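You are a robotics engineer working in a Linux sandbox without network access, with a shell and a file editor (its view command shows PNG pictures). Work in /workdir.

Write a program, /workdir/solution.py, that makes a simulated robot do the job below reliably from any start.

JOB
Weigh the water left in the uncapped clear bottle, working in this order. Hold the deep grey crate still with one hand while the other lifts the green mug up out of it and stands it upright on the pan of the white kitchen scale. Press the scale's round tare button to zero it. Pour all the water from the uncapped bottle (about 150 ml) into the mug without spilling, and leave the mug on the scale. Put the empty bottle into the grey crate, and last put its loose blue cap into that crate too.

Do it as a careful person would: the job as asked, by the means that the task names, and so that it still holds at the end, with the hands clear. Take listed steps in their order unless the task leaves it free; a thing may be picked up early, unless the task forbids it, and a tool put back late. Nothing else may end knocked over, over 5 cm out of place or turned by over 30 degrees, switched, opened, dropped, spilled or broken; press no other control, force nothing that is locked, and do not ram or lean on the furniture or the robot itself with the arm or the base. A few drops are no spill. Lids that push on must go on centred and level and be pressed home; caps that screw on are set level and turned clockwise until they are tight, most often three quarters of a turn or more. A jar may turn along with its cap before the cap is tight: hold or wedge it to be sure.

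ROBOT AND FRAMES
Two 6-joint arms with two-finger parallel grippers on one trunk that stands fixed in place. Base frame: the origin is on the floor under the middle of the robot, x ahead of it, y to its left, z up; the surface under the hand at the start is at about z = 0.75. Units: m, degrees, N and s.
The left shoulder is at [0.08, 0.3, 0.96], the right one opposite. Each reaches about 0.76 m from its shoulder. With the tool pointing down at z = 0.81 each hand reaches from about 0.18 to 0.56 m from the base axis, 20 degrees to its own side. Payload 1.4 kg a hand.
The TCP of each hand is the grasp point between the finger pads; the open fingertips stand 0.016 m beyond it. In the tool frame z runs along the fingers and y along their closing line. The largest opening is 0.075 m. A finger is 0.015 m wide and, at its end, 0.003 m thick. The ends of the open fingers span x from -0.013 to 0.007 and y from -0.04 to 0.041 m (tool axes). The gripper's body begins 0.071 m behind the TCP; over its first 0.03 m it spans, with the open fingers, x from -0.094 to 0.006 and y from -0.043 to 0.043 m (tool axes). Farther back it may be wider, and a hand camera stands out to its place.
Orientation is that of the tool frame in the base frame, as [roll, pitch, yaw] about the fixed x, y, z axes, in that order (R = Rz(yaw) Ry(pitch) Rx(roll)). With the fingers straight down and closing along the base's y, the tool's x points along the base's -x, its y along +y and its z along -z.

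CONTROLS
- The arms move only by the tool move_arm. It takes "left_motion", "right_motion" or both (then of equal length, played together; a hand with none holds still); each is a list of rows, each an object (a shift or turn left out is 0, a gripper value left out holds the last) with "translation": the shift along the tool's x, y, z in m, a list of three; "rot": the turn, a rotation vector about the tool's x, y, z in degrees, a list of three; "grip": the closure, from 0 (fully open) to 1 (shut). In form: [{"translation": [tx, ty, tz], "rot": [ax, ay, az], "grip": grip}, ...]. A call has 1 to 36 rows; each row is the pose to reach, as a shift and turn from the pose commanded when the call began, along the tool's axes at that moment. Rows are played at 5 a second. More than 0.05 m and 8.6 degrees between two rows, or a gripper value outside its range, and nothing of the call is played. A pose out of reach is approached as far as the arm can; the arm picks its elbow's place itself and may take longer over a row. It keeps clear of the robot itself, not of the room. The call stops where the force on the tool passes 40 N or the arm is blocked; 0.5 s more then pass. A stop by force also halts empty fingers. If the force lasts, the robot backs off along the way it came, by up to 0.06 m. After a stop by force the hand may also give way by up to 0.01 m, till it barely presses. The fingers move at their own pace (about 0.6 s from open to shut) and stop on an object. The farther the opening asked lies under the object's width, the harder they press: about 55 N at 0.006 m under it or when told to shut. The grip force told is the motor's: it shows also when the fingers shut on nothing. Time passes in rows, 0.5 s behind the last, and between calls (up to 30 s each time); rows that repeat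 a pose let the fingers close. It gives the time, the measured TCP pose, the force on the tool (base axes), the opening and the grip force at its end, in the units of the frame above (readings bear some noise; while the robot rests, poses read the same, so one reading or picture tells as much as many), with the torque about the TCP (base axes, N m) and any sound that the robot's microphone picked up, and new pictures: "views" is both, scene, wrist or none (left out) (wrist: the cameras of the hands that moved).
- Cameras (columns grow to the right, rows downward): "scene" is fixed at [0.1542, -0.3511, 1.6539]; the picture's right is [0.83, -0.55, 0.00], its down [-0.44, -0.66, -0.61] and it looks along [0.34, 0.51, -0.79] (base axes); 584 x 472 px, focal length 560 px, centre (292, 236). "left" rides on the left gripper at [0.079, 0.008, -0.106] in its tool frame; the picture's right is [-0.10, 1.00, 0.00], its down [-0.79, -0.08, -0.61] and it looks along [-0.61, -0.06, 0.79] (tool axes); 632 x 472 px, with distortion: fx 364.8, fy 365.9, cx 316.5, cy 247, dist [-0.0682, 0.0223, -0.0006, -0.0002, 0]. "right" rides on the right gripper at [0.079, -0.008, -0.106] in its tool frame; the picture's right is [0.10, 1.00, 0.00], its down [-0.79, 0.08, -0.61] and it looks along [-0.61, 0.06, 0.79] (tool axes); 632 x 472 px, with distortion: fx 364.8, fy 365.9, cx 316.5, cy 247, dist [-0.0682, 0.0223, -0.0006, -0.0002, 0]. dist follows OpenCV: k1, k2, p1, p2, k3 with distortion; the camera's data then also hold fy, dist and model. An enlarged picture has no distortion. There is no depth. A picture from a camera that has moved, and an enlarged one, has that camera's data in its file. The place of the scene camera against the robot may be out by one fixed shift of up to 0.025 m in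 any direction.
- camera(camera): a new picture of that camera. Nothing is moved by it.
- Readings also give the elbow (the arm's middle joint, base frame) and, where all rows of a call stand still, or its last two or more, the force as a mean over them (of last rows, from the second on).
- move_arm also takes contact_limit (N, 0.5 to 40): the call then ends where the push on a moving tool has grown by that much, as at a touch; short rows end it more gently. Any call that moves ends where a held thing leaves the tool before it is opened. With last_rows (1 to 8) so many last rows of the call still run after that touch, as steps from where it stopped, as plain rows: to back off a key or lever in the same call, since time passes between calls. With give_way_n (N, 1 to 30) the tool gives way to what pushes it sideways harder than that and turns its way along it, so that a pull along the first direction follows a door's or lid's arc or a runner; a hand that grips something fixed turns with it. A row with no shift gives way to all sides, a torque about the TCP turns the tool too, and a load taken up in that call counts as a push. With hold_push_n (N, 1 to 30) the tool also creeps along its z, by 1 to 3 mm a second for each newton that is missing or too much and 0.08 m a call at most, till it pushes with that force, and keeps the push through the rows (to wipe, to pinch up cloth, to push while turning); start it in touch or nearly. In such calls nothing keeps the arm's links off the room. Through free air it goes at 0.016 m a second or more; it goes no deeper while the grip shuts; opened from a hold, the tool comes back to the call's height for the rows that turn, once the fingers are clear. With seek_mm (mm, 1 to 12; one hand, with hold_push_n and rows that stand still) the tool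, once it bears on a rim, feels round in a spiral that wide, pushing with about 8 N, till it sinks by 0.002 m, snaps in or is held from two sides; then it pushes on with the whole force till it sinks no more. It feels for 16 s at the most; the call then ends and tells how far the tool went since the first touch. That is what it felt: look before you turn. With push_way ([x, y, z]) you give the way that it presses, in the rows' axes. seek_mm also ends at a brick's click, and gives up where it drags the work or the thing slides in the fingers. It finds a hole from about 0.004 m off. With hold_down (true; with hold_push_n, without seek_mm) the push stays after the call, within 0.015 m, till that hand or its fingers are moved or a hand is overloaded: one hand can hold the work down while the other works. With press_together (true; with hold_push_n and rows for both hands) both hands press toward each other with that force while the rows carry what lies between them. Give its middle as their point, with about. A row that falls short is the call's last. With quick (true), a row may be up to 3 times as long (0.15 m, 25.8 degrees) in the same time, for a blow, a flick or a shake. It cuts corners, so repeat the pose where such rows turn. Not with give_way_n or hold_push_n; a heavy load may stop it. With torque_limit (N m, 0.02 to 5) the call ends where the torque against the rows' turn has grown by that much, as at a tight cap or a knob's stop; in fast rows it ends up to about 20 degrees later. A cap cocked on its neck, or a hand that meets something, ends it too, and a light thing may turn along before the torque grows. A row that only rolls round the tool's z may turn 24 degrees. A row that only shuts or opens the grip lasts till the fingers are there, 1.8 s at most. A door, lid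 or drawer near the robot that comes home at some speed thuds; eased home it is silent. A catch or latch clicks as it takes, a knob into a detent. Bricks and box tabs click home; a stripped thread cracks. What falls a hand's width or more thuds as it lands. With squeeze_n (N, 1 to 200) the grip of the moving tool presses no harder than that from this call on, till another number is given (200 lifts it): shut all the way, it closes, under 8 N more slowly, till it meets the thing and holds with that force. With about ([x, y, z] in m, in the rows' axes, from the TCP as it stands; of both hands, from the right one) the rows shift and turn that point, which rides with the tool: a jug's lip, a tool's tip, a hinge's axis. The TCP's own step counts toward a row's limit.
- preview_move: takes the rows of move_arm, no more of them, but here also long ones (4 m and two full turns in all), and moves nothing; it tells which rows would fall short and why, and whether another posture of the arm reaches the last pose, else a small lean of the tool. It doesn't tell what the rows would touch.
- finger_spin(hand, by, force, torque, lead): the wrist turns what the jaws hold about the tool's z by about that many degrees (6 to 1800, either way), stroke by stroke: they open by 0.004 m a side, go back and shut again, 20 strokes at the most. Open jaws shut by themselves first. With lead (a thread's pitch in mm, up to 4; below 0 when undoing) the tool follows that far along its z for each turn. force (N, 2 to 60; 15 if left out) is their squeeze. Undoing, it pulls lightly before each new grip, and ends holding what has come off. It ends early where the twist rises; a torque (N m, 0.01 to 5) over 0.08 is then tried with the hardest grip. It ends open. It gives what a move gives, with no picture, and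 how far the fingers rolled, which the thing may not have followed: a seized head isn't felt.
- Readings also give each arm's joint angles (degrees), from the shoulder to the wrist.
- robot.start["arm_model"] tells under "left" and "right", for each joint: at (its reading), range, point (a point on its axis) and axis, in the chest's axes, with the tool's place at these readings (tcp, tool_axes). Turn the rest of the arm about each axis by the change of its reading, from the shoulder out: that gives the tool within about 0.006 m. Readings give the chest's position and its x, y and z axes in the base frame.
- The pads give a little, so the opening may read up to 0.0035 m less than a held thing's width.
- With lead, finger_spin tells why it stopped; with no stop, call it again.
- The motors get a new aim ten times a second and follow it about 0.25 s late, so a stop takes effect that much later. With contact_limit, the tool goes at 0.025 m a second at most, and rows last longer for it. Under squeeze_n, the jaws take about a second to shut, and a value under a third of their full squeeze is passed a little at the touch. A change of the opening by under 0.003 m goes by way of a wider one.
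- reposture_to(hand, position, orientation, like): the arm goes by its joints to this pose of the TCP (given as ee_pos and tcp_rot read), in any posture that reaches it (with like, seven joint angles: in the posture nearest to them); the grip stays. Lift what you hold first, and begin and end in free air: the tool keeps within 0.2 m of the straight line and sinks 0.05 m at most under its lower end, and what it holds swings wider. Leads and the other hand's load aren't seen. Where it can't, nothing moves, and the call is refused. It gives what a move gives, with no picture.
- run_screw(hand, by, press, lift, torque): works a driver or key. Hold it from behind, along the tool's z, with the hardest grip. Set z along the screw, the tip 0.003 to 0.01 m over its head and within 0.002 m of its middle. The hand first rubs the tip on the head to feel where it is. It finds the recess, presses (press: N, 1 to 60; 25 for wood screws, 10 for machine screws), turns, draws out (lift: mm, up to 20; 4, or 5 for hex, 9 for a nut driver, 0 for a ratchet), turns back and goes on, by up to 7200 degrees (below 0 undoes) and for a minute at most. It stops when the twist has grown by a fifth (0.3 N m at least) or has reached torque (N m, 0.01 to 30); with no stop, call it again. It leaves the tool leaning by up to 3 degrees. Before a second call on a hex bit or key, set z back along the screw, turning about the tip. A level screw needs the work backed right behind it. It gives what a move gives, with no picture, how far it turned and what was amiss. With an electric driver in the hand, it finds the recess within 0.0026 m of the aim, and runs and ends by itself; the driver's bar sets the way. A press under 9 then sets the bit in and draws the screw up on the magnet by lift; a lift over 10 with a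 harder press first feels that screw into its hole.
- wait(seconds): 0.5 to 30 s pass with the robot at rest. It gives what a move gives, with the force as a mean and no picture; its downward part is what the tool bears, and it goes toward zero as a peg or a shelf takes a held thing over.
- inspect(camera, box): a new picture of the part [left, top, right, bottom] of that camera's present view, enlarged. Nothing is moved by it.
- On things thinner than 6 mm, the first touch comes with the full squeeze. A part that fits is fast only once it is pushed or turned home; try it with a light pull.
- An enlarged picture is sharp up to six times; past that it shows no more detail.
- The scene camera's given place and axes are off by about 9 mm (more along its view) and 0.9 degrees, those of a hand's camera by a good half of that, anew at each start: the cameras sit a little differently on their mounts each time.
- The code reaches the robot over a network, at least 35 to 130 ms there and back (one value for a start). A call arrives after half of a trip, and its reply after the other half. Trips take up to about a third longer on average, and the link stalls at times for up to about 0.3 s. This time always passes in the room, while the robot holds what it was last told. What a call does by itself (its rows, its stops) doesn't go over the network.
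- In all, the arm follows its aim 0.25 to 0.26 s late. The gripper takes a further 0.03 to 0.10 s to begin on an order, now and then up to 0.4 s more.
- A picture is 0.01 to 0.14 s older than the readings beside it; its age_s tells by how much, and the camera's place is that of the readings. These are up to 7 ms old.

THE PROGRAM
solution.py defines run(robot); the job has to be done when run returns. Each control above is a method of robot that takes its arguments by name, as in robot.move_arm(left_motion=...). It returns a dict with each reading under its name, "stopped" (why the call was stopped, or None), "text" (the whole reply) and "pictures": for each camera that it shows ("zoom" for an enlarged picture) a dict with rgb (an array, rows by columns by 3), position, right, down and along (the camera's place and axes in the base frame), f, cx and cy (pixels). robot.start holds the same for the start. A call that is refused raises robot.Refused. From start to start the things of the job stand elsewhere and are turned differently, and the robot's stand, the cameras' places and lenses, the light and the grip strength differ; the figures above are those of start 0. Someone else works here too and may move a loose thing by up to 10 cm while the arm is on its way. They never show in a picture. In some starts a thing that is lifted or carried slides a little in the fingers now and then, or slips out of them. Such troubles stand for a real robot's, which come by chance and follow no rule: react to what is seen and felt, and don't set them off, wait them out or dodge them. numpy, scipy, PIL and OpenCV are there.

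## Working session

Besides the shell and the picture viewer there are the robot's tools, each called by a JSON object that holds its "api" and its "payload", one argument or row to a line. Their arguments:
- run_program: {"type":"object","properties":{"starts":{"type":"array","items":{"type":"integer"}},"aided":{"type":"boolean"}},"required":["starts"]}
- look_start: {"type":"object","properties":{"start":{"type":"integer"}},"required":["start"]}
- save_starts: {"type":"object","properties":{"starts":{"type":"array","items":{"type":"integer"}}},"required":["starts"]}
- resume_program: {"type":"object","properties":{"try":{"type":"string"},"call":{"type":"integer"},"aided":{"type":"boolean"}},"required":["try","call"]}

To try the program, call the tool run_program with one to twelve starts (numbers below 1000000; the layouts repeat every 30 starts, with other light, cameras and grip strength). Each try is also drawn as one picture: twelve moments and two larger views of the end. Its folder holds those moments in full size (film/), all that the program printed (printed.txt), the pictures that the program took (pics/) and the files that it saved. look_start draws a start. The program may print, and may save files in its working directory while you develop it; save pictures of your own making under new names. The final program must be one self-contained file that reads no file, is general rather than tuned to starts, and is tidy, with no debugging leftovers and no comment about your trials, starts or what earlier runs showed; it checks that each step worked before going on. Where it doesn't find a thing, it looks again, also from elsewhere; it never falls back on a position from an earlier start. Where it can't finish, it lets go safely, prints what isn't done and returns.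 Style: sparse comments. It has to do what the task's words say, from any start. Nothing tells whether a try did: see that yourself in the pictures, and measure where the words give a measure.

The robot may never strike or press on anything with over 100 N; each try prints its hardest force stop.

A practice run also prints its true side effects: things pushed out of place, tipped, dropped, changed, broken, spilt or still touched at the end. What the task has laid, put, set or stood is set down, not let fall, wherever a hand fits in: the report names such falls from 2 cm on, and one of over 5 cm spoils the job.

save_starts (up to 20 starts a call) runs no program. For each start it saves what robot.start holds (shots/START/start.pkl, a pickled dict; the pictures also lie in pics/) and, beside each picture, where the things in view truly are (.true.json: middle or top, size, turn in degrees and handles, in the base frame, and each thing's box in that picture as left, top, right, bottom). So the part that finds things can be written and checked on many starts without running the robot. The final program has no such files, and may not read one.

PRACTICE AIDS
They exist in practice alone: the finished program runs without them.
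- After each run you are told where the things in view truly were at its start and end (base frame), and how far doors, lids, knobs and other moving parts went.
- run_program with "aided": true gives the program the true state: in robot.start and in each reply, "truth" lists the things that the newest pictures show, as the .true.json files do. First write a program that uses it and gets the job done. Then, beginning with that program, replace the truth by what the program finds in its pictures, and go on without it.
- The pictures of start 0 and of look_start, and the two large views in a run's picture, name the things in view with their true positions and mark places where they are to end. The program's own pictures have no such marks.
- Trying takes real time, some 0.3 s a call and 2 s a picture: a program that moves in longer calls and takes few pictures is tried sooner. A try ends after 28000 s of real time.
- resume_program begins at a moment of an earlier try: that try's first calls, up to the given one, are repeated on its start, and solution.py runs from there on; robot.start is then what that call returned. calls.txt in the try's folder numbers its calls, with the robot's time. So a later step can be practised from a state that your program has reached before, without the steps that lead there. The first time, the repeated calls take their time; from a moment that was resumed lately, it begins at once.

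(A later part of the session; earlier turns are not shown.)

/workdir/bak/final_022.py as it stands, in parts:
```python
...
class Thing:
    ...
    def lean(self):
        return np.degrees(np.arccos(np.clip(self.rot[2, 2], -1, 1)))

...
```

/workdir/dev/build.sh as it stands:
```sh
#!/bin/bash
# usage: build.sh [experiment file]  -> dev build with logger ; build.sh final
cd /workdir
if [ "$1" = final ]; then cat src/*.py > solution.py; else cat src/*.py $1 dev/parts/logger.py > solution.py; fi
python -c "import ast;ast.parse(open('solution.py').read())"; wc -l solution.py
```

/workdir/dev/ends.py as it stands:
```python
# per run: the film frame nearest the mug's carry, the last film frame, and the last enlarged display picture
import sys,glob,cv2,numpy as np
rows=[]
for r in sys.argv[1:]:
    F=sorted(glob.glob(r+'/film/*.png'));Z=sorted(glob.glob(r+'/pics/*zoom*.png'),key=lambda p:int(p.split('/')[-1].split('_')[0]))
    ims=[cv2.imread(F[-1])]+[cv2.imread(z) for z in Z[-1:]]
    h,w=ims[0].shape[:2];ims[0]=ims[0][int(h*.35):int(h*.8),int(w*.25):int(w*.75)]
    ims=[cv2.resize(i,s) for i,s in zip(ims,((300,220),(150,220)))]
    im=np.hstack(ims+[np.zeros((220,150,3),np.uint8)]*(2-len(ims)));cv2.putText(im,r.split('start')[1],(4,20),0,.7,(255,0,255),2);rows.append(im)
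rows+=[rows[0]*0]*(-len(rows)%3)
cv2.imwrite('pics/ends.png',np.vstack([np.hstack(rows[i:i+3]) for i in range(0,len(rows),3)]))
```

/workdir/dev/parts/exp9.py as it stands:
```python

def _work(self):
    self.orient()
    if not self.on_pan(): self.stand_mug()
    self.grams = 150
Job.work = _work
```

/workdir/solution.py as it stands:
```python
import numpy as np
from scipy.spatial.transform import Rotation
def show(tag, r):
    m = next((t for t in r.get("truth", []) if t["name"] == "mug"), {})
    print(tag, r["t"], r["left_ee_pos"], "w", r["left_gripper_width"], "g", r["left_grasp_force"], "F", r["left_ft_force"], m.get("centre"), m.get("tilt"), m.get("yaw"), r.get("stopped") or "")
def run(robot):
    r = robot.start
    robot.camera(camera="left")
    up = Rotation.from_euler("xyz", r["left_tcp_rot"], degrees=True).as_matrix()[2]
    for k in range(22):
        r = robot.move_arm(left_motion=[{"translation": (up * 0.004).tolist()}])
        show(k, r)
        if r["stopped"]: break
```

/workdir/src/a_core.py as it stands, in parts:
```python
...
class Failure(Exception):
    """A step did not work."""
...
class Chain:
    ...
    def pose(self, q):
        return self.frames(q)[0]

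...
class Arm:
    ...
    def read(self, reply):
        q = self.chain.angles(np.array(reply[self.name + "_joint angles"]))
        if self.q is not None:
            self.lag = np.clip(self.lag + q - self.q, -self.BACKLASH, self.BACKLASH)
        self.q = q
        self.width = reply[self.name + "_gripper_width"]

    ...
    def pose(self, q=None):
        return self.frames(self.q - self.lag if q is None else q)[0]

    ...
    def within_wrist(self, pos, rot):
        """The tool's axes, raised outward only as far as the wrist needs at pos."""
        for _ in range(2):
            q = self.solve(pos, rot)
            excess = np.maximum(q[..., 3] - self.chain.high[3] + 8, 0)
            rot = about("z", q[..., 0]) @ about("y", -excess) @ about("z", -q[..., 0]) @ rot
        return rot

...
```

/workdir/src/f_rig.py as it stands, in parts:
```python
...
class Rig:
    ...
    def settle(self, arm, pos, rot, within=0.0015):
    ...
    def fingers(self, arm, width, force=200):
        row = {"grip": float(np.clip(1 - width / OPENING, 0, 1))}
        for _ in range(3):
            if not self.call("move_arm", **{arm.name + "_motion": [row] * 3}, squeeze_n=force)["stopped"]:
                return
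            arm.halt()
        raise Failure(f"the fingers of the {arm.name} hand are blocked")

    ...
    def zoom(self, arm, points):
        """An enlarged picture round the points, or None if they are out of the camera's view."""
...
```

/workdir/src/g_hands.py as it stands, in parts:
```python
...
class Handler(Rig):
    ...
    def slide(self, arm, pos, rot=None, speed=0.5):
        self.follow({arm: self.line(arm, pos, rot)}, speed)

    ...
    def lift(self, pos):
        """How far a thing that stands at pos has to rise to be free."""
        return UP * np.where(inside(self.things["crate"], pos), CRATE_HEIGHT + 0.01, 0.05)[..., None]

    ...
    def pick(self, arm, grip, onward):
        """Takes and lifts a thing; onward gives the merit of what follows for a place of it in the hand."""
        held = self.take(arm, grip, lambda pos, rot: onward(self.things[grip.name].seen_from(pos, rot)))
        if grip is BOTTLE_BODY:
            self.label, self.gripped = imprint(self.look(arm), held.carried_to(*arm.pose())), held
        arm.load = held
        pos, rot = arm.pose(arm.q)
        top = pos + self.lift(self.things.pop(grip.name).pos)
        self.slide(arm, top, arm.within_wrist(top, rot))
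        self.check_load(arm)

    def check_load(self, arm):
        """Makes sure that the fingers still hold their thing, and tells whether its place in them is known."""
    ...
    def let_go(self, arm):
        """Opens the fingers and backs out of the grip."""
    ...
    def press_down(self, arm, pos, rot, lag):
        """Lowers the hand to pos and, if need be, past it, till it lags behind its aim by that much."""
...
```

{"api": "resume_program", "payload": {
  "try": "022_start137",
  "call": 44,
  "aided": true
}}

```text
start 137: the program ran to its end; ended at 113 s after 23 calls; force stops 0; side effects: mug is still touched; spare crate is still touched; picture: runs/025_start137/film.png
truly, at the start (base frame, m): spare crate middle [0.56, 0.18, 0.835], turned 0.0 degrees; mug middle [0.512, 0.15, 0.809], turned 180.0 degrees; kitchen scale pan top [0.548, -0.11, 0.768], turned -90.0 degrees; water bottle middle [0.427, -0.251, 0.856], turned -87.0 degrees; lid middle [0.66, -0.23, 0.756], turned -90.0 degrees; kitchen scale middle [0.53, -0.11, 0.759], turned -90.0 degrees
truly, at the end (base frame, m): spare crate middle [0.559, 0.18, 0.835], turned 0.0 degrees; mug middle [0.504, 0.149, 0.868], turned -174.0 degrees; water bottle middle [0.427, -0.251, 0.856], turned -87.0 degrees; spare crate top [0.559, 0.18, 0.762], turned 0.0 degrees; lid middle [0.66, -0.23, 0.756], turned -90.0 degrees; kitchen scale middle [0.53, -0.11, 0.759], turned -90.0 degrees
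0 97.4 [0.5511, 0.1791, 0.8399] w 0.0071 g 45.8 F [-5.0, 0.6, -1.7] [0.515, 0.145, 0.81] 0 -174.0 
1 98.1 [0.5508, 0.1793, 0.84] w 0.0071 g 46.4 F [-2.9, 0.8, -2.9] [0.514, 0.145, 0.81] 0 -174.0 
2 98.9 [0.5491, 0.1795, 0.8402] w 0.0071 g 46.3 F [-4.2, 1.2, -2.9] [0.512, 0.146, 0.81] 0 -174.0 
3 99.6 [0.548, 0.1799, 0.8408] w 0.0071 g 45.9 F [0.5, 0.6, -3.0] [0.511, 0.146, 0.81] 1 -174.0 
4 100.4 [0.5468, 0.1804, 0.8412] w 0.0071 g 45.9 F [-0.5, 0.3, -4.0] [0.509, 0.147, 0.811] 1 -174.0 
5 101.2 [0.5446, 0.1806, 0.8416] w 0.0071 g 45.8 F [-2.7, -0.3, -5.0] [0.507, 0.148, 0.811] 2 -174.0 
6 102.0 [0.5413, 0.1819, 0.8421] w 0.0071 g 46.6 F [-1.7, 1.0, -5.5] [0.503, 0.149, 0.812] 3 -174.0 
7 102.7 [0.5394, 0.1825, 0.8434] w 0.0072 g 46.1 F [-0.5, 0.0, -4.6] [0.501, 0.15, 0.813] 3 -174.0 
8 103.5 [0.5398, 0.1825, 0.8479] w 0.0072 g 46.5 F [-5.3, 1.4, -3.6] [0.501, 0.15, 0.818] 3 -174.0 
9 104.2 [0.5395, 0.1834, 0.8509] w 0.0072 g 46.2 F [-0.2, -0.8, -6.4] [0.501, 0.15, 0.82] 3 -174.0 
10 105.0 [0.5406, 0.1833, 0.8558] w 0.0072 g 45.6 F [-0.4, 0.5, -5.9] [0.502, 0.15, 0.825] 3 -174.0 
11 105.8 [0.5401, 0.1829, 0.8597] w 0.0072 g 46.1 F [0.6, 0.1, -5.6] [0.502, 0.15, 0.829] 3 -174.0 
12 106.5 [0.5404, 0.1828, 0.8633] w 0.0072 g 45.6 F [0.1, 0.1, -5.9] [0.502, 0.15, 0.832] 4 -174.0 
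13 107.3 [0.5402, 0.1829, 0.8675] w 0.0072 g 46.0 F [0.2, 0.5, -5.4] [0.502, 0.15, 0.837] 3 -174.0 
14 108.0 [0.5416, 0.1827, 0.8715] w 0.0072 g 45.9 F [-0.4, 1.1, -4.7] [0.503, 0.15, 0.841] 3 -174.0 
15 108.8 [0.5411, 0.1826, 0.8758] w 0.0072 g 45.5 F [3.2, 1.2, -5.7] [0.503, 0.15, 0.845] 3 -174.0 
16 109.7 [0.5411, 0.1829, 0.8795] w 0.0072 g 46.1 F [-2.9, 0.9, -4.5] [0.503, 0.15, 0.849] 3 -174.0 
17 110.4 [0.5413, 0.1828, 0.8837] w 0.0072 g 46.1 F [-0.3, -0.2, -4.9] [0.503, 0.15, 0.853] 3 -174.0 
18 111.2 [0.5422, 0.1824, 0.8877] w 0.0072 g 46.1 F [-1.4, 1.1, -5.0] [0.504, 0.15, 0.857] 3 -174.0 
19 111.9 [0.5419, 0.1823, 0.8902] w 0.0072 g 46.4 F [0.1, 1.6, -5.6] [0.504, 0.15, 0.859] 4 -174.0 
20 112.7 [0.5417, 0.1822, 0.8955] w 0.0072 g 46.2 F [0.7, -0.1, -5.8] [0.503, 0.15, 0.864] 3 -174.0 
21 113.5 [0.5422, 0.1825, 0.899] w 0.0072 g 46.0 F [-0.5, 0.8, -5.3] [0.504, 0.149, 0.868] 3 -174.0
```

```bash
cd /workdir && ls runs/024_start137/pics; python - <<'EOF'
import glob,cv2,numpy as np
F=sorted(f for f in glob.glob('runs/024_start137/pics/*.png') if 'left' in f or 'zoom' in f)[-6:]
I=[cv2.resize(cv2.imread(f),(474,354)) for f in F]
for i,f in zip(I,F): cv2.putText(i,f.split('/')[-1],(5,25),0,.7,(255,0,255),2)
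cv2.imwrite('pics/slip137.png',np.vstack([np.hstack(I[:3]),np.hstack(I[3:6])]))
EOF
```

```text
059_left.json
059_left.png
060_zoom.json
060_zoom.png
061_left.json
061_left.png
063_left.json
063_left.png
064_left.json
064_left.png
065_left.json
065_left.png
```

View /workdir/pics/slip137.png

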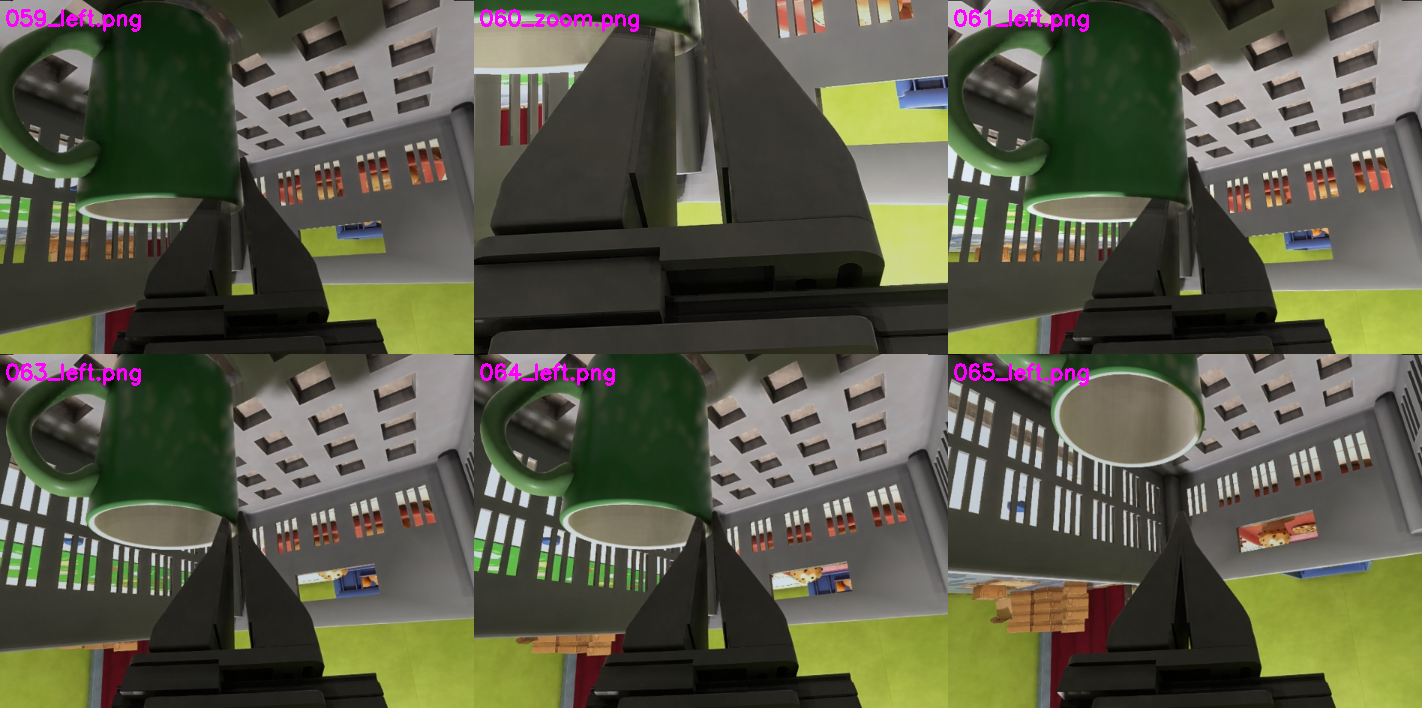

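```bash
cd /workdir && cp bak/final_022.py solution.py && python - <<'EOF'
import glob,re
rows=[]
for f in sorted(glob.glob('runs/0[12]*/trace.txt')):
    w0=None
    for l in open(f):
        m=re.match(r'(\d+) take w([\d.]+)',l)
        if m: w0=float(m[2])
        m=re.match(r'(\d+) check_load (\w+) w([\d.]+) s([\d.]+) lean(\d+) true(\d+) err\[(.*)\]',l)
        if m and w0:
            e=list(map(int,m[7].split(',')))
            rows.append((f.split('/')[1],int(m[1]),m[2],w0,float(m[3]),int(m[5]),int(m[6]),e))
import numpy as np
for name in('mug','cap','bottle'):
    R=[r for r in rows if r[2]==name and (name!='bottle' or r[3]<45)]
    dw=np.array([r[3]-r[4] for r in R]);ez=np.array([r[7][2] for r in R])
    print(name,len(R),'dw pct',np.percentile(dw,[0,5,50,95,100]).round(1),'ez',np.percentile(ez,[0,5,50,95,100]),'w0',np.percentile([r[3] for r in R],[0,5,50,95,100]))
    for r in R:
        if abs(r[3]-r[4])>1.0 or abs(r[7][2])>7 or abs(r[5]-r[6])>7: print('   ',r)
EOF
```

```text
mug 128 dw pct [-0.3  0.   0.   0.9  1.9] ez [-7.   -2.65  1.    4.   14.  ] w0 [ 6.1   6.2   6.95  8.7  10.1 ]
    ('016_start71', 52, 'mug', 6.8, 5.1, 2, 4, [-9, 0, 14])
    ('020_start107', 62, 'mug', 6.9, 6.3, 6, 14, [-7, -8, 1])
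    ('020_start107', 133, 'mug', 10.1, 8.2, 9, 6, [13, -4, 0])
    ('020_start107', 137, 'mug', 10.1, 8.2, 5, 4, [6, -12, 2])
    ('020_start47', 62, 'mug', 7.4, 6.6, 4, 12, [-6, -4, 1])
cap 201 dw pct [-0.4  0.   0.   0.1  0.6] ez [-9. -4.  0.  4.  7.] w0 [30.1 30.3 30.7 31.  31.2]
    ('014_start39', 230, 'cap', 31.2, 31.2, 0, 180, [2, -1, 1])
    ('014_start39', 232, 'cap', 31.2, 31.2, 0, 180, [2, 0, 2])
    ('014_start39', 254, 'cap', 30.1, 30.1, 1, 179, [-3, -4, 1])
    ('014_start39', 257, 'cap', 30.1, 30.1, 0, 179, [2, -1, -3])
    ('016_start107', 192, 'cap', 30.6, 30.6, 1, 0, [-2, -4, -9])
bottle 100 dw pct [-0.2  0.   0.   0.5  1.4] ez [-4. -3. -1.  4.  5.] w0 [24.1 24.3 25.4 26.4 26.6]
    ('012_start6', 220, 'bottle', 25.1, 23.7, 1, 1, [8, 1, 5])
```

```bash
cd /workdir && python - <<'EOF'
p='src/g_hands.py';s=open(p).read()
old='''        arm.load = held
        pos, rot = arm.pose(arm.q)
        top = pos + self.lift(self.things.pop(grip.name).pos)
        self.slide(arm, top, arm.within_wrist(top, rot))
        self.check_load(arm)
'''
new='''        arm.load, width, (pos, rot) = held, arm.width, arm.pose(arm.q)
        top = pos + self.lift(self.things.pop(grip.name).pos)
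        self.slide(arm, top, arm.within_wrist(top, rot))
        self.check_load(arm)
        # On the mug's curved wall the whole pads stay farther apart than their tips alone.
        if grip is MUG_RIM and arm.width < min(width - 0.001, 0.0055):
            self.press_down(arm, pos + UP * 0.02, rot, 0.004)
            self.let_go(arm)
            raise Failure("the mug has slid down to the fingertips")
'''
assert old in s
open(p,'w').write(s.replace(old,new))
EOF
cat dev/parts/exp9.py > dev/parts/exp10.py; cat >> dev/parts/exp10.py <<'EOF'
_ONCE = [1]
_slide = Rig.slide
def _shallow(self, arm, pos, rot=None, speed=0.5):
    if arm.load and arm.grip is MUG_RIM and _ONCE:
        _ONCE.pop()
        p, r = arm.pose(arm.q)
        self.fingers(arm, 0.016)
        _slide(self, arm, p + UP * 0.016, r); self.settle(arm, p + UP * 0.016, r)
        self.fingers(arm, 0, 40)
        print("shallow", arm.width)
    _slide(self, arm, pos, rot, speed)
Rig.slide = _shallow
EOF
dev/build.sh dev/parts/exp10.py
```

```text
1625 solution.py
```

{"api": "run_program", "payload": {
  "starts": [5,17],
  "aided": true
}}

```text
start 5: the program crashed; ended at 0 s after 0 calls; force stops 0; side effects: none; picture: runs/026_start5/film.png
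truly, at the start (base frame, m): spare crate middle [0.467, 0.279, 0.835], turned 0.0 degrees; mug middle [0.414, 0.25, 0.809], turned 180.0 degrees; kitchen scale pan top [0.448, -0.01, 0.768], turned -90.0 degrees; kitchen scale tare button middle [0.344, -0.065, 0.769], slid to -0.0 (shut 0.0, open 0.002); water bottle middle [0.488, -0.169, 0.856], turned 32.0 degrees; spare crate top [0.467, 0.279, 0.762], turned 0.0 degrees; lid middle [0.56, -0.13, 0.756], turned -90.0 degrees; kitchen scale middle [0.43, -0.01, 0.759], turned -90.0 degrees
truly, at the end (base frame, m): spare crate middle [0.467, 0.279, 0.835], turned 0.0 degrees; mug middle [0.414, 0.25, 0.809], turned 180.0 degrees; kitchen scale pan top [0.448, -0.01, 0.768], turned -90.0 degrees; kitchen scale tare button middle [0.344, -0.065, 0.769], slid to -0.0 (shut 0.0, open 0.002); water bottle middle [0.488, -0.169, 0.856], turned 32.0 degrees; spare crate top [0.467, 0.279, 0.762], turned 0.0 degrees; lid middle [0.56, -0.13, 0.756], turned -90.0 degrees; kitchen scale middle [0.43, -0.01, 0.759], turned -90.0 degrees
truly, parts that move: kitchen scale tare button slides from 0 (shut) to 2 (open) mm: -0 at the start, -0 to -0 on the way, -0 at the end
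Traceback (most recent call last):
  File "solution.py", line 1514, in <module>
    _slide = Rig.slide
             ^^^^^^^^^
AttributeError: type object 'Rig' has no attribute 'slide'. Did you mean: 'line'?

start 17: the program crashed; ended at 0 s after 0 calls; force stops 0; side effects: none; picture: runs/026_start17/film.png
truly, at the start (base frame, m): spare crate middle [0.56, 0.18, 0.835], turned 0.0 degrees; mug middle [0.512, 0.15, 0.809], turned 180.0 degrees; kitchen scale pan top [0.548, -0.11, 0.768], turned -90.0 degrees; water bottle middle [0.427, -0.251, 0.856], turned -87.0 degrees; lid middle [0.66, -0.23, 0.756], turned -90.0 degrees; kitchen scale middle [0.53, -0.11, 0.759], turned -90.0 degrees
truly, at the end (base frame, m): spare crate middle [0.56, 0.18, 0.835], turned 0.0 degrees; mug middle [0.512, 0.15, 0.809], turned 180.0 degrees; kitchen scale pan top [0.548, -0.11, 0.768], turned -90.0 degrees; water bottle middle [0.427, -0.251, 0.856], turned -87.0 degrees; lid middle [0.66, -0.23, 0.756], turned -90.0 degrees; kitchen scale middle [0.53, -0.11, 0.759], turned -90.0 degrees
Traceback (most recent call last):
  File "solution.py", line 1514, in <module>
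    _slide = Rig.slide
             ^^^^^^^^^
AttributeError: type object 'Rig' has no attribute 'slide'. Did you mean: 'line'?
```

```bash
cd /workdir && for d in $(ls -d runs/026_start*); do echo $d; grep -vE " spot (crate|scale|bottle|cap)" $d/trace.txt; done
```

```text
runs/026_start17
runs/026_start5grep: runs/026_start17/trace.txt: No such file or directory
grep: runs/026_start5/trace.txt: No such file or directory
```

```bash
cd /workdir && sed -i 's/Rig\.slide/Handler.slide/' dev/parts/exp10.py && dev/build.sh dev/parts/exp10.py && python -c "import runpy;runpy.run_path('solution.py')" && echo imports
```

```text
1625 solution.py
imports
```

{"api": "run_program", "payload": {
  "starts": [5,17],
  "aided": true
}}

```text
start 5: the program ran to its end; ended at 416 s after 191 calls; force stops 0; side effects: none; picture: runs/027_start5/film.png
truly, at the start (base frame, m): spare crate middle [0.467, 0.279, 0.835], turned 0.0 degrees; mug middle [0.414, 0.25, 0.809], turned 180.0 degrees; kitchen scale pan top [0.448, -0.01, 0.768], turned -90.0 degrees; kitchen scale tare button middle [0.344, -0.065, 0.769], slid to -0.0 (shut 0.0, open 0.002); water bottle middle [0.488, -0.169, 0.856], turned 32.0 degrees; spare crate top [0.467, 0.279, 0.762], turned 0.0 degrees; lid middle [0.56, -0.13, 0.756], turned -90.0 degrees; kitchen scale middle [0.43, -0.01, 0.759], turned -90.0 degrees
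truly, at the end (base frame, m): spare crate middle [0.466, 0.279, 0.835], turned 0.0 degrees; mug middle [0.436, -0.017, 0.815], turned -144.0 degrees; kitchen scale pan top [0.448, -0.01, 0.768], turned -90.0 degrees; kitchen scale tare button middle [0.344, -0.065, 0.769], slid to -0.0 (shut 0.0, open 0.002); water bottle middle [0.488, -0.169, 0.856], turned 32.0 degrees; spare crate top [0.466, 0.279, 0.762], turned 0.0 degrees; lid middle [0.56, -0.13, 0.756], turned -90.0 degrees
truly, parts that move: kitchen scale tare button slides from 0 (shut) to 2 (open) mm: -0 at the start, -0 to -0 on the way, -0 at the end
shallow 0.0046
Trouble: the mug has slid down to the fingertips.
Trouble: a move was stopped: stopped in row 12 (left hand): the held thing left the tool; the commanded pose is now the measured one.
Done. The water in the mug weighs 150 g.

start 17: the program ran to its end; ended at 153 s after 69 calls; force stops 0; side effects: none; picture: runs/027_start17/film.png
truly, at the start (base frame, m): spare crate middle [0.56, 0.18, 0.835], turned 0.0 degrees; mug middle [0.512, 0.15, 0.809], turned 180.0 degrees; kitchen scale pan top [0.548, -0.11, 0.768], turned -90.0 degrees; water bottle middle [0.427, -0.251, 0.856], turned -87.0 degrees; lid middle [0.66, -0.23, 0.756], turned -90.0 degrees; kitchen scale middle [0.53, -0.11, 0.759], turned -90.0 degrees
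truly, at the end (base frame, m): spare crate middle [0.559, 0.18, 0.835], turned 0.0 degrees; mug middle [0.512, -0.095, 0.815], turned -151.0 degrees; kitchen scale pan top [0.548, -0.11, 0.768], turned -90.0 degrees; kitchen scale tare button middle [0.444, -0.165, 0.769], slid to -0.0 (shut 0.0, open 0.002); water bottle middle [0.427, -0.251, 0.856], turned -87.0 degrees; spare crate top [0.559, 0.18, 0.762], turned 0.0 degrees; lid middle [0.66, -0.23, 0.756], turned -90.0 degrees; kitchen scale middle [0.53, -0.11, 0.759], turned -90.0 degrees
truly, parts that move: kitchen scale tare button slides from 0 (shut) to 2 (open) mm: -0 at the start, -0 to -0 on the way, -0 at the end
shallow 0.0056
The crate is let go with the mug lifted out but not yet on the scale, since there is no room to set the mug down.
Done. The water in the mug weighs 150 g.
```

```bash
cd /workdir && for d in $(ls -d runs/027_start*); do echo $d; grep -vE " spot (crate|scale|bottle|cap)" $d/trace.txt; done
```

```text
runs/027_start17
34 spot mug True [529, 150, 762] s0.83 n20 err[-2, 0, 0]
35 choose right crate_rim h90 t60 [-194, -93, 165]
37 confirm crate True s0.45
39 take w10.0 f31.1
40 choose left mug_rim h-30 t35 [17, 30, 83]
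42 confirm mug True s0.85 err[-2, 1, 0]
46 take w7.1 f48.1
52 check_load mug w5.6 s0.85 lean2 true2 err[-6, 4, 18]
52 FAILURE in put there is no room to set the mug down
56 check_load mug w5.6 s0.85 lean2 true3 err[-8, 2, 19]
64 press_down h-10 t35 off[2, 1, 16] cmd[0, 0, 3] F[2.2, -2.6, 5.9]
68 confirm mug True s0.43 err[-4, 1, 3]
runs/027_start5
34 spot mug True [432, 249, 762] s0.84 n20 err[-1, -1, 0]
35 choose right crate_rim h89 t73 [-194, -75, 165]
37 confirm crate True s0.45
39 take w9.9 f25.9
40 choose left mug_rim h-20 t18 [12, 33, 83]
42 confirm mug True s0.68 err[-2, -2, -1]
44 take w6.0 f46.1
49 check_load mug w4.3 s0.68 lean2 true1 err[-3, 0, 13]
58 press_down h-20 t17 off[1, 0, -3] cmd[0, 0, -9] F[1.2, 0.9, 1.6]
60 FAILURE in pick the mug has slid down to the fingertips
63 free left
68 free right
100 spot mug True [434, 248, 762] s0.88 n20 err[-2, 0, 0]
101 choose right crate_rim h89 t73 [-194, -75, 165]
103 confirm crate True s0.43
106 take w10.1 f25.7
107 choose left mug_rim h-20 t18 [12, 33, 83]
109 confirm mug True s0.67 err[-2, 0, 0]
115 take w6.3 f48.8
116 play STOP stopped in row 12 (left hand): the held thing left the tool; the commanded pose is now the measured one
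116 FAILURE in pick a move was stopped: stopped in row 12 (left hand): the held thing left the tool; the commanded pose is now the measured one
120 free left
125 free right
157 spot mug True [466, 274, 762] s0.85 n20 err[1, -1, 0]
158 choose right crate_rim h89 t73 [-194, -75, 165]
160 confirm crate True s0.42
163 take w10.1 f26.0
164 choose left mug_rim h-10 t20 [6, 34, 83]
166 confirm mug True s0.75 err[0, -1, -1]
171 take w6.1 f47.2
172 check_load mug w5.7 s0.75 lean1 true2 err[-2, 9, 0]
173 check_load mug w5.7 s0.75 lean2 true2 err[-8, 1, 1]
183 press_down h34 t20 off[-5, 2, 1] cmd[0, 0, -5] F[4.0, -3.8, 3.8]
187 confirm mug True s0.42 err[-4, 0, 6]
```

```bash
cd /workdir && sed -i 's/min(width - 0.001, 0.0055)/min(width - 0.0012, 0.006)/' src/g_hands.py && dev/build.sh final && python -c "import runpy;runpy.run_path('solution.py')" && cp solution.py bak/final_028.py && cp -r src bak/src_028 && md5sum solution.py && awk 'length>120{print FNR": "length}' solution.py; diff bak/final_022.py solution.py
```

```text
1506 solution.py
2e0884029e3103ede2bf30bb60ef558f  solution.py
1187,1188c1187
<         arm.load = held
<         pos, rot = arm.pose(arm.q)
---
>         arm.load, width, (pos, rot) = held, arm.width, arm.pose(arm.q)
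1191a1191,1195
>         # On the mug's curved wall the whole pads stay farther apart than their tips alone.
>         if grip is MUG_RIM and arm.width < min(width - 0.0012, 0.006):
>             self.press_down(arm, pos + UP * 0.02, rot, 0.004)
>             self.let_go(arm)
>             raise Failure("the mug has slid down to the fingertips")
```

{"api": "run_program", "payload": {
  "starts": [90,91,92,93,94,95,96,97,98,99,100,101]
}}

```text
start 90: the program ran to its end; ended at 446 s after 209 calls; force stops 0; side effects: none; picture: runs/028_start90/film.png
truly, at the start (base frame, m): spare crate middle [0.51, 0.28, 0.835], turned 0.0 degrees; mug middle [0.462, 0.25, 0.809], turned 180.0 degrees; kitchen scale pan top [0.498, -0.01, 0.768], turned -90.0 degrees; kitchen scale tare button middle [0.394, -0.065, 0.769], slid to -0.0 (shut 0.0, open 0.002); water bottle middle [0.4, -0.154, 0.856], turned 150.0 degrees; spare crate top [0.51, 0.28, 0.762], turned 0.0 degrees; lid middle [0.61, -0.13, 0.756], turned -90.0 degrees; kitchen scale middle [0.48, -0.01, 0.759], turned -90.0 degrees
truly, at the end (base frame, m): spare crate middle [0.51, 0.28, 0.835], turned 0.0 degrees; mug middle [0.453, -0.018, 0.815], turned -149.0 degrees; kitchen scale pan top [0.498, -0.01, 0.768], turned -90.0 degrees; kitchen scale tare button middle [0.394, -0.065, 0.769], slid to -0.0 (shut 0.0, open 0.002); water bottle middle [0.385, 0.203, 0.868], turned -71.0 degrees; spare crate top [0.51, 0.28, 0.762], turned 0.0 degrees; lid middle [0.553, 0.26, 0.768], turned -85.0 degrees
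truly, parts that move: kitchen scale tare button slides from 0 (shut) to 2 (open) mm: -0 at the start, -0 to 0.8 on the way, -0 at the end
Done. The water in the mug weighs 155 g.

start 91: the program ran to its end; ended at 577 s after 274 calls; force stops 0; side effects: none; picture: runs/028_start91/film.png
truly, at the start (base frame, m): spare crate middle [0.51, 0.28, 0.835], turned 0.0 degrees; mug middle [0.462, 0.25, 0.809], turned 180.0 degrees; kitchen scale pan top [0.498, -0.01, 0.768], turned -90.0 degrees; kitchen scale tare button middle [0.394, -0.065, 0.769], slid to -0.0 (shut 0.0, open 0.002); water bottle middle [0.467, -0.151, 0.856], turned 103.0 degrees; spare crate top [0.51, 0.28, 0.762], turned 0.0 degrees; lid middle [0.61, -0.13, 0.756], turned -90.0 degrees; kitchen scale middle [0.48, -0.01, 0.759], turned -90.0 degrees
truly, at the end (base frame, m): spare crate middle [0.51, 0.28, 0.835], turned 0.0 degrees; mug middle [0.475, -0.021, 0.815], turned -132.0 degrees; kitchen scale pan top [0.498, -0.01, 0.768], turned -90.0 degrees; kitchen scale tare button middle [0.394, -0.065, 0.769], slid to -0.0 (shut 0.0, open 0.002); water bottle middle [0.385, 0.201, 0.868], turned 135.0 degrees; spare crate top [0.51, 0.28, 0.762], turned 0.0 degrees; lid middle [0.555, 0.262, 0.768], turned -91.0 degrees
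truly, parts that move: kitchen scale tare button slides from 0 (shut) to 2 (open) mm: -0 at the start, -0 to 2 on the way, -0 at the end
Trouble: a move was stopped: stopped in row 10 (left hand): the held thing left the tool; the commanded pose is now the measured one.
Done. The water in the mug weighs 154 g.

start 92: the program ran to its end; ended at 468 s after 219 calls; force stops 0; side effects: none; picture: runs/028_start92/film.png
truly, at the start (base frame, m): spare crate middle [0.514, 0.281, 0.835], turned 0.0 degrees; mug middle [0.465, 0.251, 0.809], turned 180.0 degrees; kitchen scale pan top [0.498, -0.01, 0.768], turned -90.0 degrees; kitchen scale tare button middle [0.394, -0.065, 0.769], slid to -0.0 (shut 0.0, open 0.002); water bottle middle [0.486, -0.174, 0.856], turned -91.0 degrees; spare crate top [0.514, 0.281, 0.762], turned 0.0 degrees; lid middle [0.61, -0.13, 0.756], turned -90.0 degrees; kitchen scale middle [0.48, -0.01, 0.759], turned -90.0 degrees
truly, at the end (base frame, m): spare crate middle [0.513, 0.281, 0.835], turned 0.0 degrees; mug middle [0.473, -0.022, 0.815], turned -138.0 degrees; kitchen scale tare button middle [0.394, -0.065, 0.769], slid to -0.0 (shut 0.0, open 0.002); water bottle middle [0.382, 0.2, 0.868], turned -129.0 degrees; spare crate top [0.513, 0.281, 0.762], turned 0.0 degrees; lid middle [0.555, 0.257, 0.768], turned -52.0 degrees
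truly, parts that move: kitchen scale tare button slides from 0 (shut) to 2 (open) mm: -0 at the start, -0 to 2 on the way, -0 at the end
Done. The water in the mug weighs 155 g.

start 93: the program ran to its end; ended at 460 s after 212 calls; force stops 0; side effects: none; picture: runs/028_start93/film.png
truly, at the start (base frame, m): spare crate middle [0.51, 0.23, 0.835], turned 0.0 degrees; mug middle [0.462, 0.2, 0.809], turned 180.0 degrees; kitchen scale pan top [0.498, -0.06, 0.768], turned -90.0 degrees; kitchen scale tare button middle [0.394, -0.115, 0.769], slid to -0.0 (shut 0.0, open 0.002); water bottle middle [0.468, -0.207, 0.856], turned 140.0 degrees; spare crate top [0.51, 0.23, 0.762], turned 0.0 degrees; lid middle [0.61, -0.18, 0.756], turned -90.0 degrees; kitchen scale middle [0.48, -0.06, 0.759], turned -90.0 degrees
truly, at the end (base frame, m): spare crate middle [0.51, 0.229, 0.835], turned 0.0 degrees; mug middle [0.462, -0.072, 0.815], turned -146.0 degrees; kitchen scale pan top [0.498, -0.06, 0.768], turned -90.0 degrees; kitchen scale tare button middle [0.394, -0.115, 0.769], slid to -0.0 (shut 0.0, open 0.002); water bottle middle [0.383, 0.146, 0.868], turned -140.0 degrees; spare crate top [0.51, 0.229, 0.762], turned 0.0 degrees; lid middle [0.554, 0.21, 0.768], turned -78.0 degrees
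truly, parts that move: kitchen scale tare button slides from 0 (shut) to 2 (open) mm: -0 at the start, -0 to 2 on the way, -0 at the end
Done. The water in the mug weighs 155 g.

start 94: the simulator could not run this start; take another

start 95: the program ran to its end; ended at 484 s after 222 calls; force stops 0; side effects: none; picture: runs/028_start95/film.png
truly, at the start (base frame, m): spare crate middle [0.467, 0.28, 0.835], turned 0.0 degrees; mug middle [0.415, 0.25, 0.809], turned 180.0 degrees; kitchen scale pan top [0.448, -0.01, 0.768], turned -90.0 degrees; kitchen scale tare button middle [0.344, -0.065, 0.769], slid to -0.0 (shut 0.0, open 0.002); water bottle middle [0.488, -0.169, 0.856], turned 32.0 degrees; spare crate top [0.467, 0.28, 0.762], turned 0.0 degrees; lid middle [0.56, -0.13, 0.756], turned -90.0 degrees; kitchen scale middle [0.43, -0.01, 0.759], turned -90.0 degrees
truly, at the end (base frame, m): spare crate middle [0.467, 0.279, 0.835], turned 0.0 degrees; mug middle [0.468, -0.023, 0.815], turned -44.0 degrees; kitchen scale pan top [0.448, -0.01, 0.768], turned -90.0 degrees; kitchen scale tare button middle [0.344, -0.065, 0.769], slid to -0.0 (shut 0.0, open 0.002); water bottle middle [0.34, 0.202, 0.868], turned 62.0 degrees; spare crate top [0.467, 0.279, 0.762], turned 0.0 degrees; lid middle [0.47, 0.26, 0.768], turned -50.0 degrees
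truly, parts that move: kitchen scale tare button slides from 0 (shut) to 2 (open) mm: -0 at the start, -0 to 2 on the way, -0 at the end
Done. The water in the mug weighs 155 g.

start 96: the program ran to its end; ended at 441 s after 208 calls; force stops 0; side effects: none; picture: runs/028_start96/film.png
truly, at the start (base frame, m): spare crate middle [0.51, 0.18, 0.835], turned 0.0 degrees; mug middle [0.462, 0.15, 0.809], turned 180.0 degrees; kitchen scale pan top [0.498, -0.11, 0.768], turned -90.0 degrees; kitchen scale tare button middle [0.394, -0.165, 0.769], slid to -0.0 (shut 0.0, open 0.002); water bottle middle [0.472, -0.259, 0.856], turned 123.0 degrees; spare crate top [0.51, 0.18, 0.762], turned 0.0 degrees; lid middle [0.61, -0.23, 0.756], turned -90.0 degrees; kitchen scale middle [0.48, -0.11, 0.759], turned -90.0 degrees
truly, at the end (base frame, m): spare crate middle [0.51, 0.18, 0.835], turned 0.0 degrees; mug middle [0.485, -0.091, 0.815], turned -144.0 degrees; kitchen scale pan top [0.498, -0.11, 0.768], turned -90.0 degrees; kitchen scale tare button middle [0.394, -0.165, 0.769], slid to -0.0 (shut 0.0, open 0.002); water bottle middle [0.382, 0.129, 0.868], turned 93.0 degrees; spare crate top [0.51, 0.18, 0.762], turned 0.0 degrees; lid middle [0.6, 0.223, 0.768], turned -30.0 degrees; kitchen scale middle [0.48, -0.11, 0.759], turned -90.0 degrees
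truly, parts that move: kitchen scale tare button slides from 0 (shut) to 2 (open) mm: -0 at the start, -0 to 2 on the way, -0 at the end
Done. The water in the mug weighs 155 g.

start 97: the program ran to its end; ended at 413 s after 205 calls; force stops 0; side effects: none; picture: runs/028_start97/film.png
truly, at the start (base frame, m): spare crate middle [0.51, 0.23, 0.835], turned 0.0 degrees; mug middle [0.462, 0.2, 0.809], turned 180.0 degrees; kitchen scale pan top [0.498, -0.06, 0.768], turned -90.0 degrees; kitchen scale tare button middle [0.394, -0.115, 0.769], slid to -0.0 (shut 0.0, open 0.002); water bottle middle [0.538, -0.226, 0.856], turned 164.0 degrees; spare crate top [0.51, 0.23, 0.762], turned 0.0 degrees; lid middle [0.61, -0.18, 0.756], turned -90.0 degrees; kitchen scale middle [0.48, -0.06, 0.759], turned -90.0 degrees
truly, at the end (base frame, m): spare crate middle [0.51, 0.23, 0.835], turned 0.0 degrees; mug middle [0.457, -0.047, 0.815], turned -137.0 degrees; kitchen scale pan top [0.498, -0.06, 0.768], turned -90.0 degrees; kitchen scale tare button middle [0.394, -0.115, 0.769], slid to -0.0 (shut 0.0, open 0.002); water bottle middle [0.38, 0.147, 0.868], turned -122.0 degrees; spare crate top [0.51, 0.23, 0.762], turned 0.0 degrees; lid middle [0.558, 0.211, 0.768], turned -56.0 degrees
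truly, parts that move: kitchen scale tare button slides from 0 (shut) to 2 (open) mm: -0 at the start, -0 to 2 on the way, -0 at the end
Done. The water in the mug weighs 154 g.

start 98: the program ran to its end; ended at 413 s after 198 calls; force stops 0; side effects: none; picture: runs/028_start98/film.png
truly, at the start (base frame, m): spare crate middle [0.466, 0.229, 0.835], turned -1.0 degrees; mug middle [0.414, 0.2, 0.809], turned 180.0 degrees; kitchen scale pan top [0.448, -0.06, 0.768], turned -90.0 degrees; kitchen scale tare button middle [0.344, -0.115, 0.769], slid to -0.0 (shut 0.0, open 0.002); water bottle middle [0.317, -0.203, 0.856], turned -51.0 degrees; spare crate top [0.466, 0.229, 0.762], turned -1.0 degrees; lid middle [0.56, -0.18, 0.756], turned -90.0 degrees; kitchen scale middle [0.43, -0.06, 0.759], turned -90.0 degrees
truly, at the end (base frame, m): spare crate middle [0.466, 0.229, 0.835], turned 0.0 degrees; mug middle [0.435, -0.07, 0.815], turned -139.0 degrees; kitchen scale pan top [0.448, -0.06, 0.768], turned -90.0 degrees; kitchen scale tare button middle [0.344, -0.115, 0.769], slid to -0.0 (shut 0.0, open 0.002); water bottle middle [0.338, 0.151, 0.868], turned 34.0 degrees; spare crate top [0.466, 0.229, 0.762], turned 0.0 degrees; lid middle [0.511, 0.207, 0.768], turned -58.0 degrees; kitchen scale middle [0.43, -0.06, 0.759], turned -90.0 degrees
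truly, parts that move: kitchen scale tare button slides from 0 (shut) to 2 (open) mm: -0 at the start, -0 to 2 on the way, -0 at the end
Done. The water in the mug weighs 155 g.

start 99: the program ran to its end; ended at 453 s after 219 calls; force stops 0; side effects: none; picture: runs/028_start99/film.png
truly, at the start (base frame, m): spare crate middle [0.51, 0.18, 0.835], turned 0.0 degrees; mug middle [0.462, 0.15, 0.809], turned 180.0 degrees; kitchen scale pan top [0.498, -0.11, 0.768], turned -90.0 degrees; kitchen scale tare button middle [0.394, -0.165, 0.769], slid to -0.0 (shut 0.0, open 0.002); water bottle middle [0.443, -0.252, 0.856], turned -8.0 degrees; spare crate top [0.51, 0.18, 0.762], turned 0.0 degrees; lid middle [0.61, -0.23, 0.756], turned -90.0 degrees; kitchen scale middle [0.48, -0.11, 0.759], turned -90.0 degrees
truly, at the end (base frame, m): spare crate middle [0.51, 0.179, 0.835], turned 0.0 degrees; mug middle [0.471, -0.097, 0.815], turned -127.0 degrees; kitchen scale pan top [0.498, -0.11, 0.768], turned -90.0 degrees; kitchen scale tare button middle [0.394, -0.165, 0.769], slid to -0.0 (shut 0.0, open 0.002); water bottle middle [0.424, 0.131, 0.868], turned 64.0 degrees; spare crate top [0.51, 0.179, 0.762], turned 0.0 degrees; lid middle [0.598, 0.226, 0.768], turned -29.0 degrees; kitchen scale middle [0.48, -0.11, 0.759], turned -90.0 degrees
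truly, parts that move: kitchen scale tare button slides from 0 (shut) to 2 (open) mm: -0 at the start, -0 to 2 on the way, -0 at the end
Done. The water in the mug weighs 155 g.

start 100: the program ran to its end; ended at 434 s after 209 calls; force stops 0; side effects: none; picture: runs/028_start100/film.png
truly, at the start (base frame, m): spare crate middle [0.56, 0.28, 0.835], turned 0.0 degrees; mug middle [0.512, 0.25, 0.809], turned 180.0 degrees; kitchen scale pan top [0.548, -0.01, 0.768], turned -90.0 degrees; kitchen scale tare button middle [0.444, -0.065, 0.769], slid to -0.0 (shut 0.0, open 0.002); water bottle middle [0.49, -0.17, 0.856], turned 156.0 degrees; spare crate top [0.56, 0.28, 0.762], turned 0.0 degrees; lid middle [0.66, -0.13, 0.756], turned -90.0 degrees; kitchen scale middle [0.53, -0.01, 0.759], turned -90.0 degrees
truly, at the end (base frame, m): spare crate middle [0.56, 0.279, 0.835], turned 0.0 degrees; mug middle [0.511, -0.021, 0.815], turned -140.0 degrees; kitchen scale pan top [0.548, -0.01, 0.768], turned -90.0 degrees; kitchen scale tare button middle [0.444, -0.065, 0.769], slid to -0.0 (shut 0.0, open 0.002); water bottle middle [0.434, 0.206, 0.868], turned -65.0 degrees; spare crate top [0.56, 0.279, 0.762], turned 0.0 degrees; lid middle [0.604, 0.262, 0.768], turned -72.0 degrees
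truly, parts that move: kitchen scale tare button slides from 0 (shut) to 2 (open) mm: -0 at the start, -0 to 2 on the way, -0 at the end
Done. The water in the mug weighs 155 g.

start 101: the program ran to its end; ended at 431 s after 208 calls; force stops 0; side effects: none; picture: runs/028_start101/film.png
truly, at the start (base frame, m): spare crate middle [0.51, 0.23, 0.835], turned 0.0 degrees; mug middle [0.462, 0.2, 0.809], turned 180.0 degrees; kitchen scale pan top [0.498, -0.06, 0.768], turned -90.0 degrees; kitchen scale tare button middle [0.394, -0.115, 0.769], slid to -0.0 (shut 0.0, open 0.002); water bottle middle [0.374, -0.208, 0.856], turned -138.0 degrees; spare crate top [0.51, 0.23, 0.762], turned 0.0 degrees; lid middle [0.61, -0.18, 0.756], turned -90.0 degrees; kitchen scale middle [0.48, -0.06, 0.759], turned -90.0 degrees
truly, at the end (base frame, m): spare crate middle [0.51, 0.23, 0.835], turned 0.0 degrees; mug middle [0.456, -0.071, 0.815], turned -150.0 degrees; kitchen scale pan top [0.498, -0.06, 0.768], turned -90.0 degrees; kitchen scale tare button middle [0.394, -0.115, 0.769], slid to -0.0 (shut 0.0, open 0.002); water bottle middle [0.385, 0.151, 0.868], turned -59.0 degrees; spare crate top [0.51, 0.23, 0.762], turned 0.0 degrees; lid middle [0.551, 0.21, 0.768], turned -130.0 degrees
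truly, parts that move: kitchen scale tare button slides from 0 (shut) to 2 (open) mm: -0 at the start, -0 to 1.9 on the way, -0 at the end
Done. The water in the mug weighs 155 g.
```

```bash
cd /workdir && python dev/ends.py runs/028_start{90,91,92,93,95,96,97,98,99,100,101} && python - <<'EOF'
import glob,cv2,numpy as np
rows=[]
for s in (90,91,92,93,95,96,97,98,99,100,101):
    F=sorted(glob.glob(f'runs/028_start{s}/pics/*zoom.png'));print(s,[f.split('/')[-1][:3] for f in F])
    i=cv2.resize(cv2.imread(F[0]),(200,200));cv2.putText(i,str(s),(3,20),0,.7,(255,0,255),2);rows.append(i)
rows.append(rows[0]*0)
cv2.imwrite('pics/tares.png',np.vstack([np.hstack(rows[:6]),np.hstack(rows[6:])]))
EOF
```

```text
90 ['114', '116', '177', '179']
91 ['173', '175', '235']
92 ['118', '120', '178', '180']
93 ['120', '178']
95 ['118', '120', '184', '186']
96 ['110', '167']
97 ['102', '161', '164']
98 ['102', '104', '164', '166']
99 ['114', '175']
100 ['110', '113', '169', '171']
101 ['103', '105', '167', '169']
```

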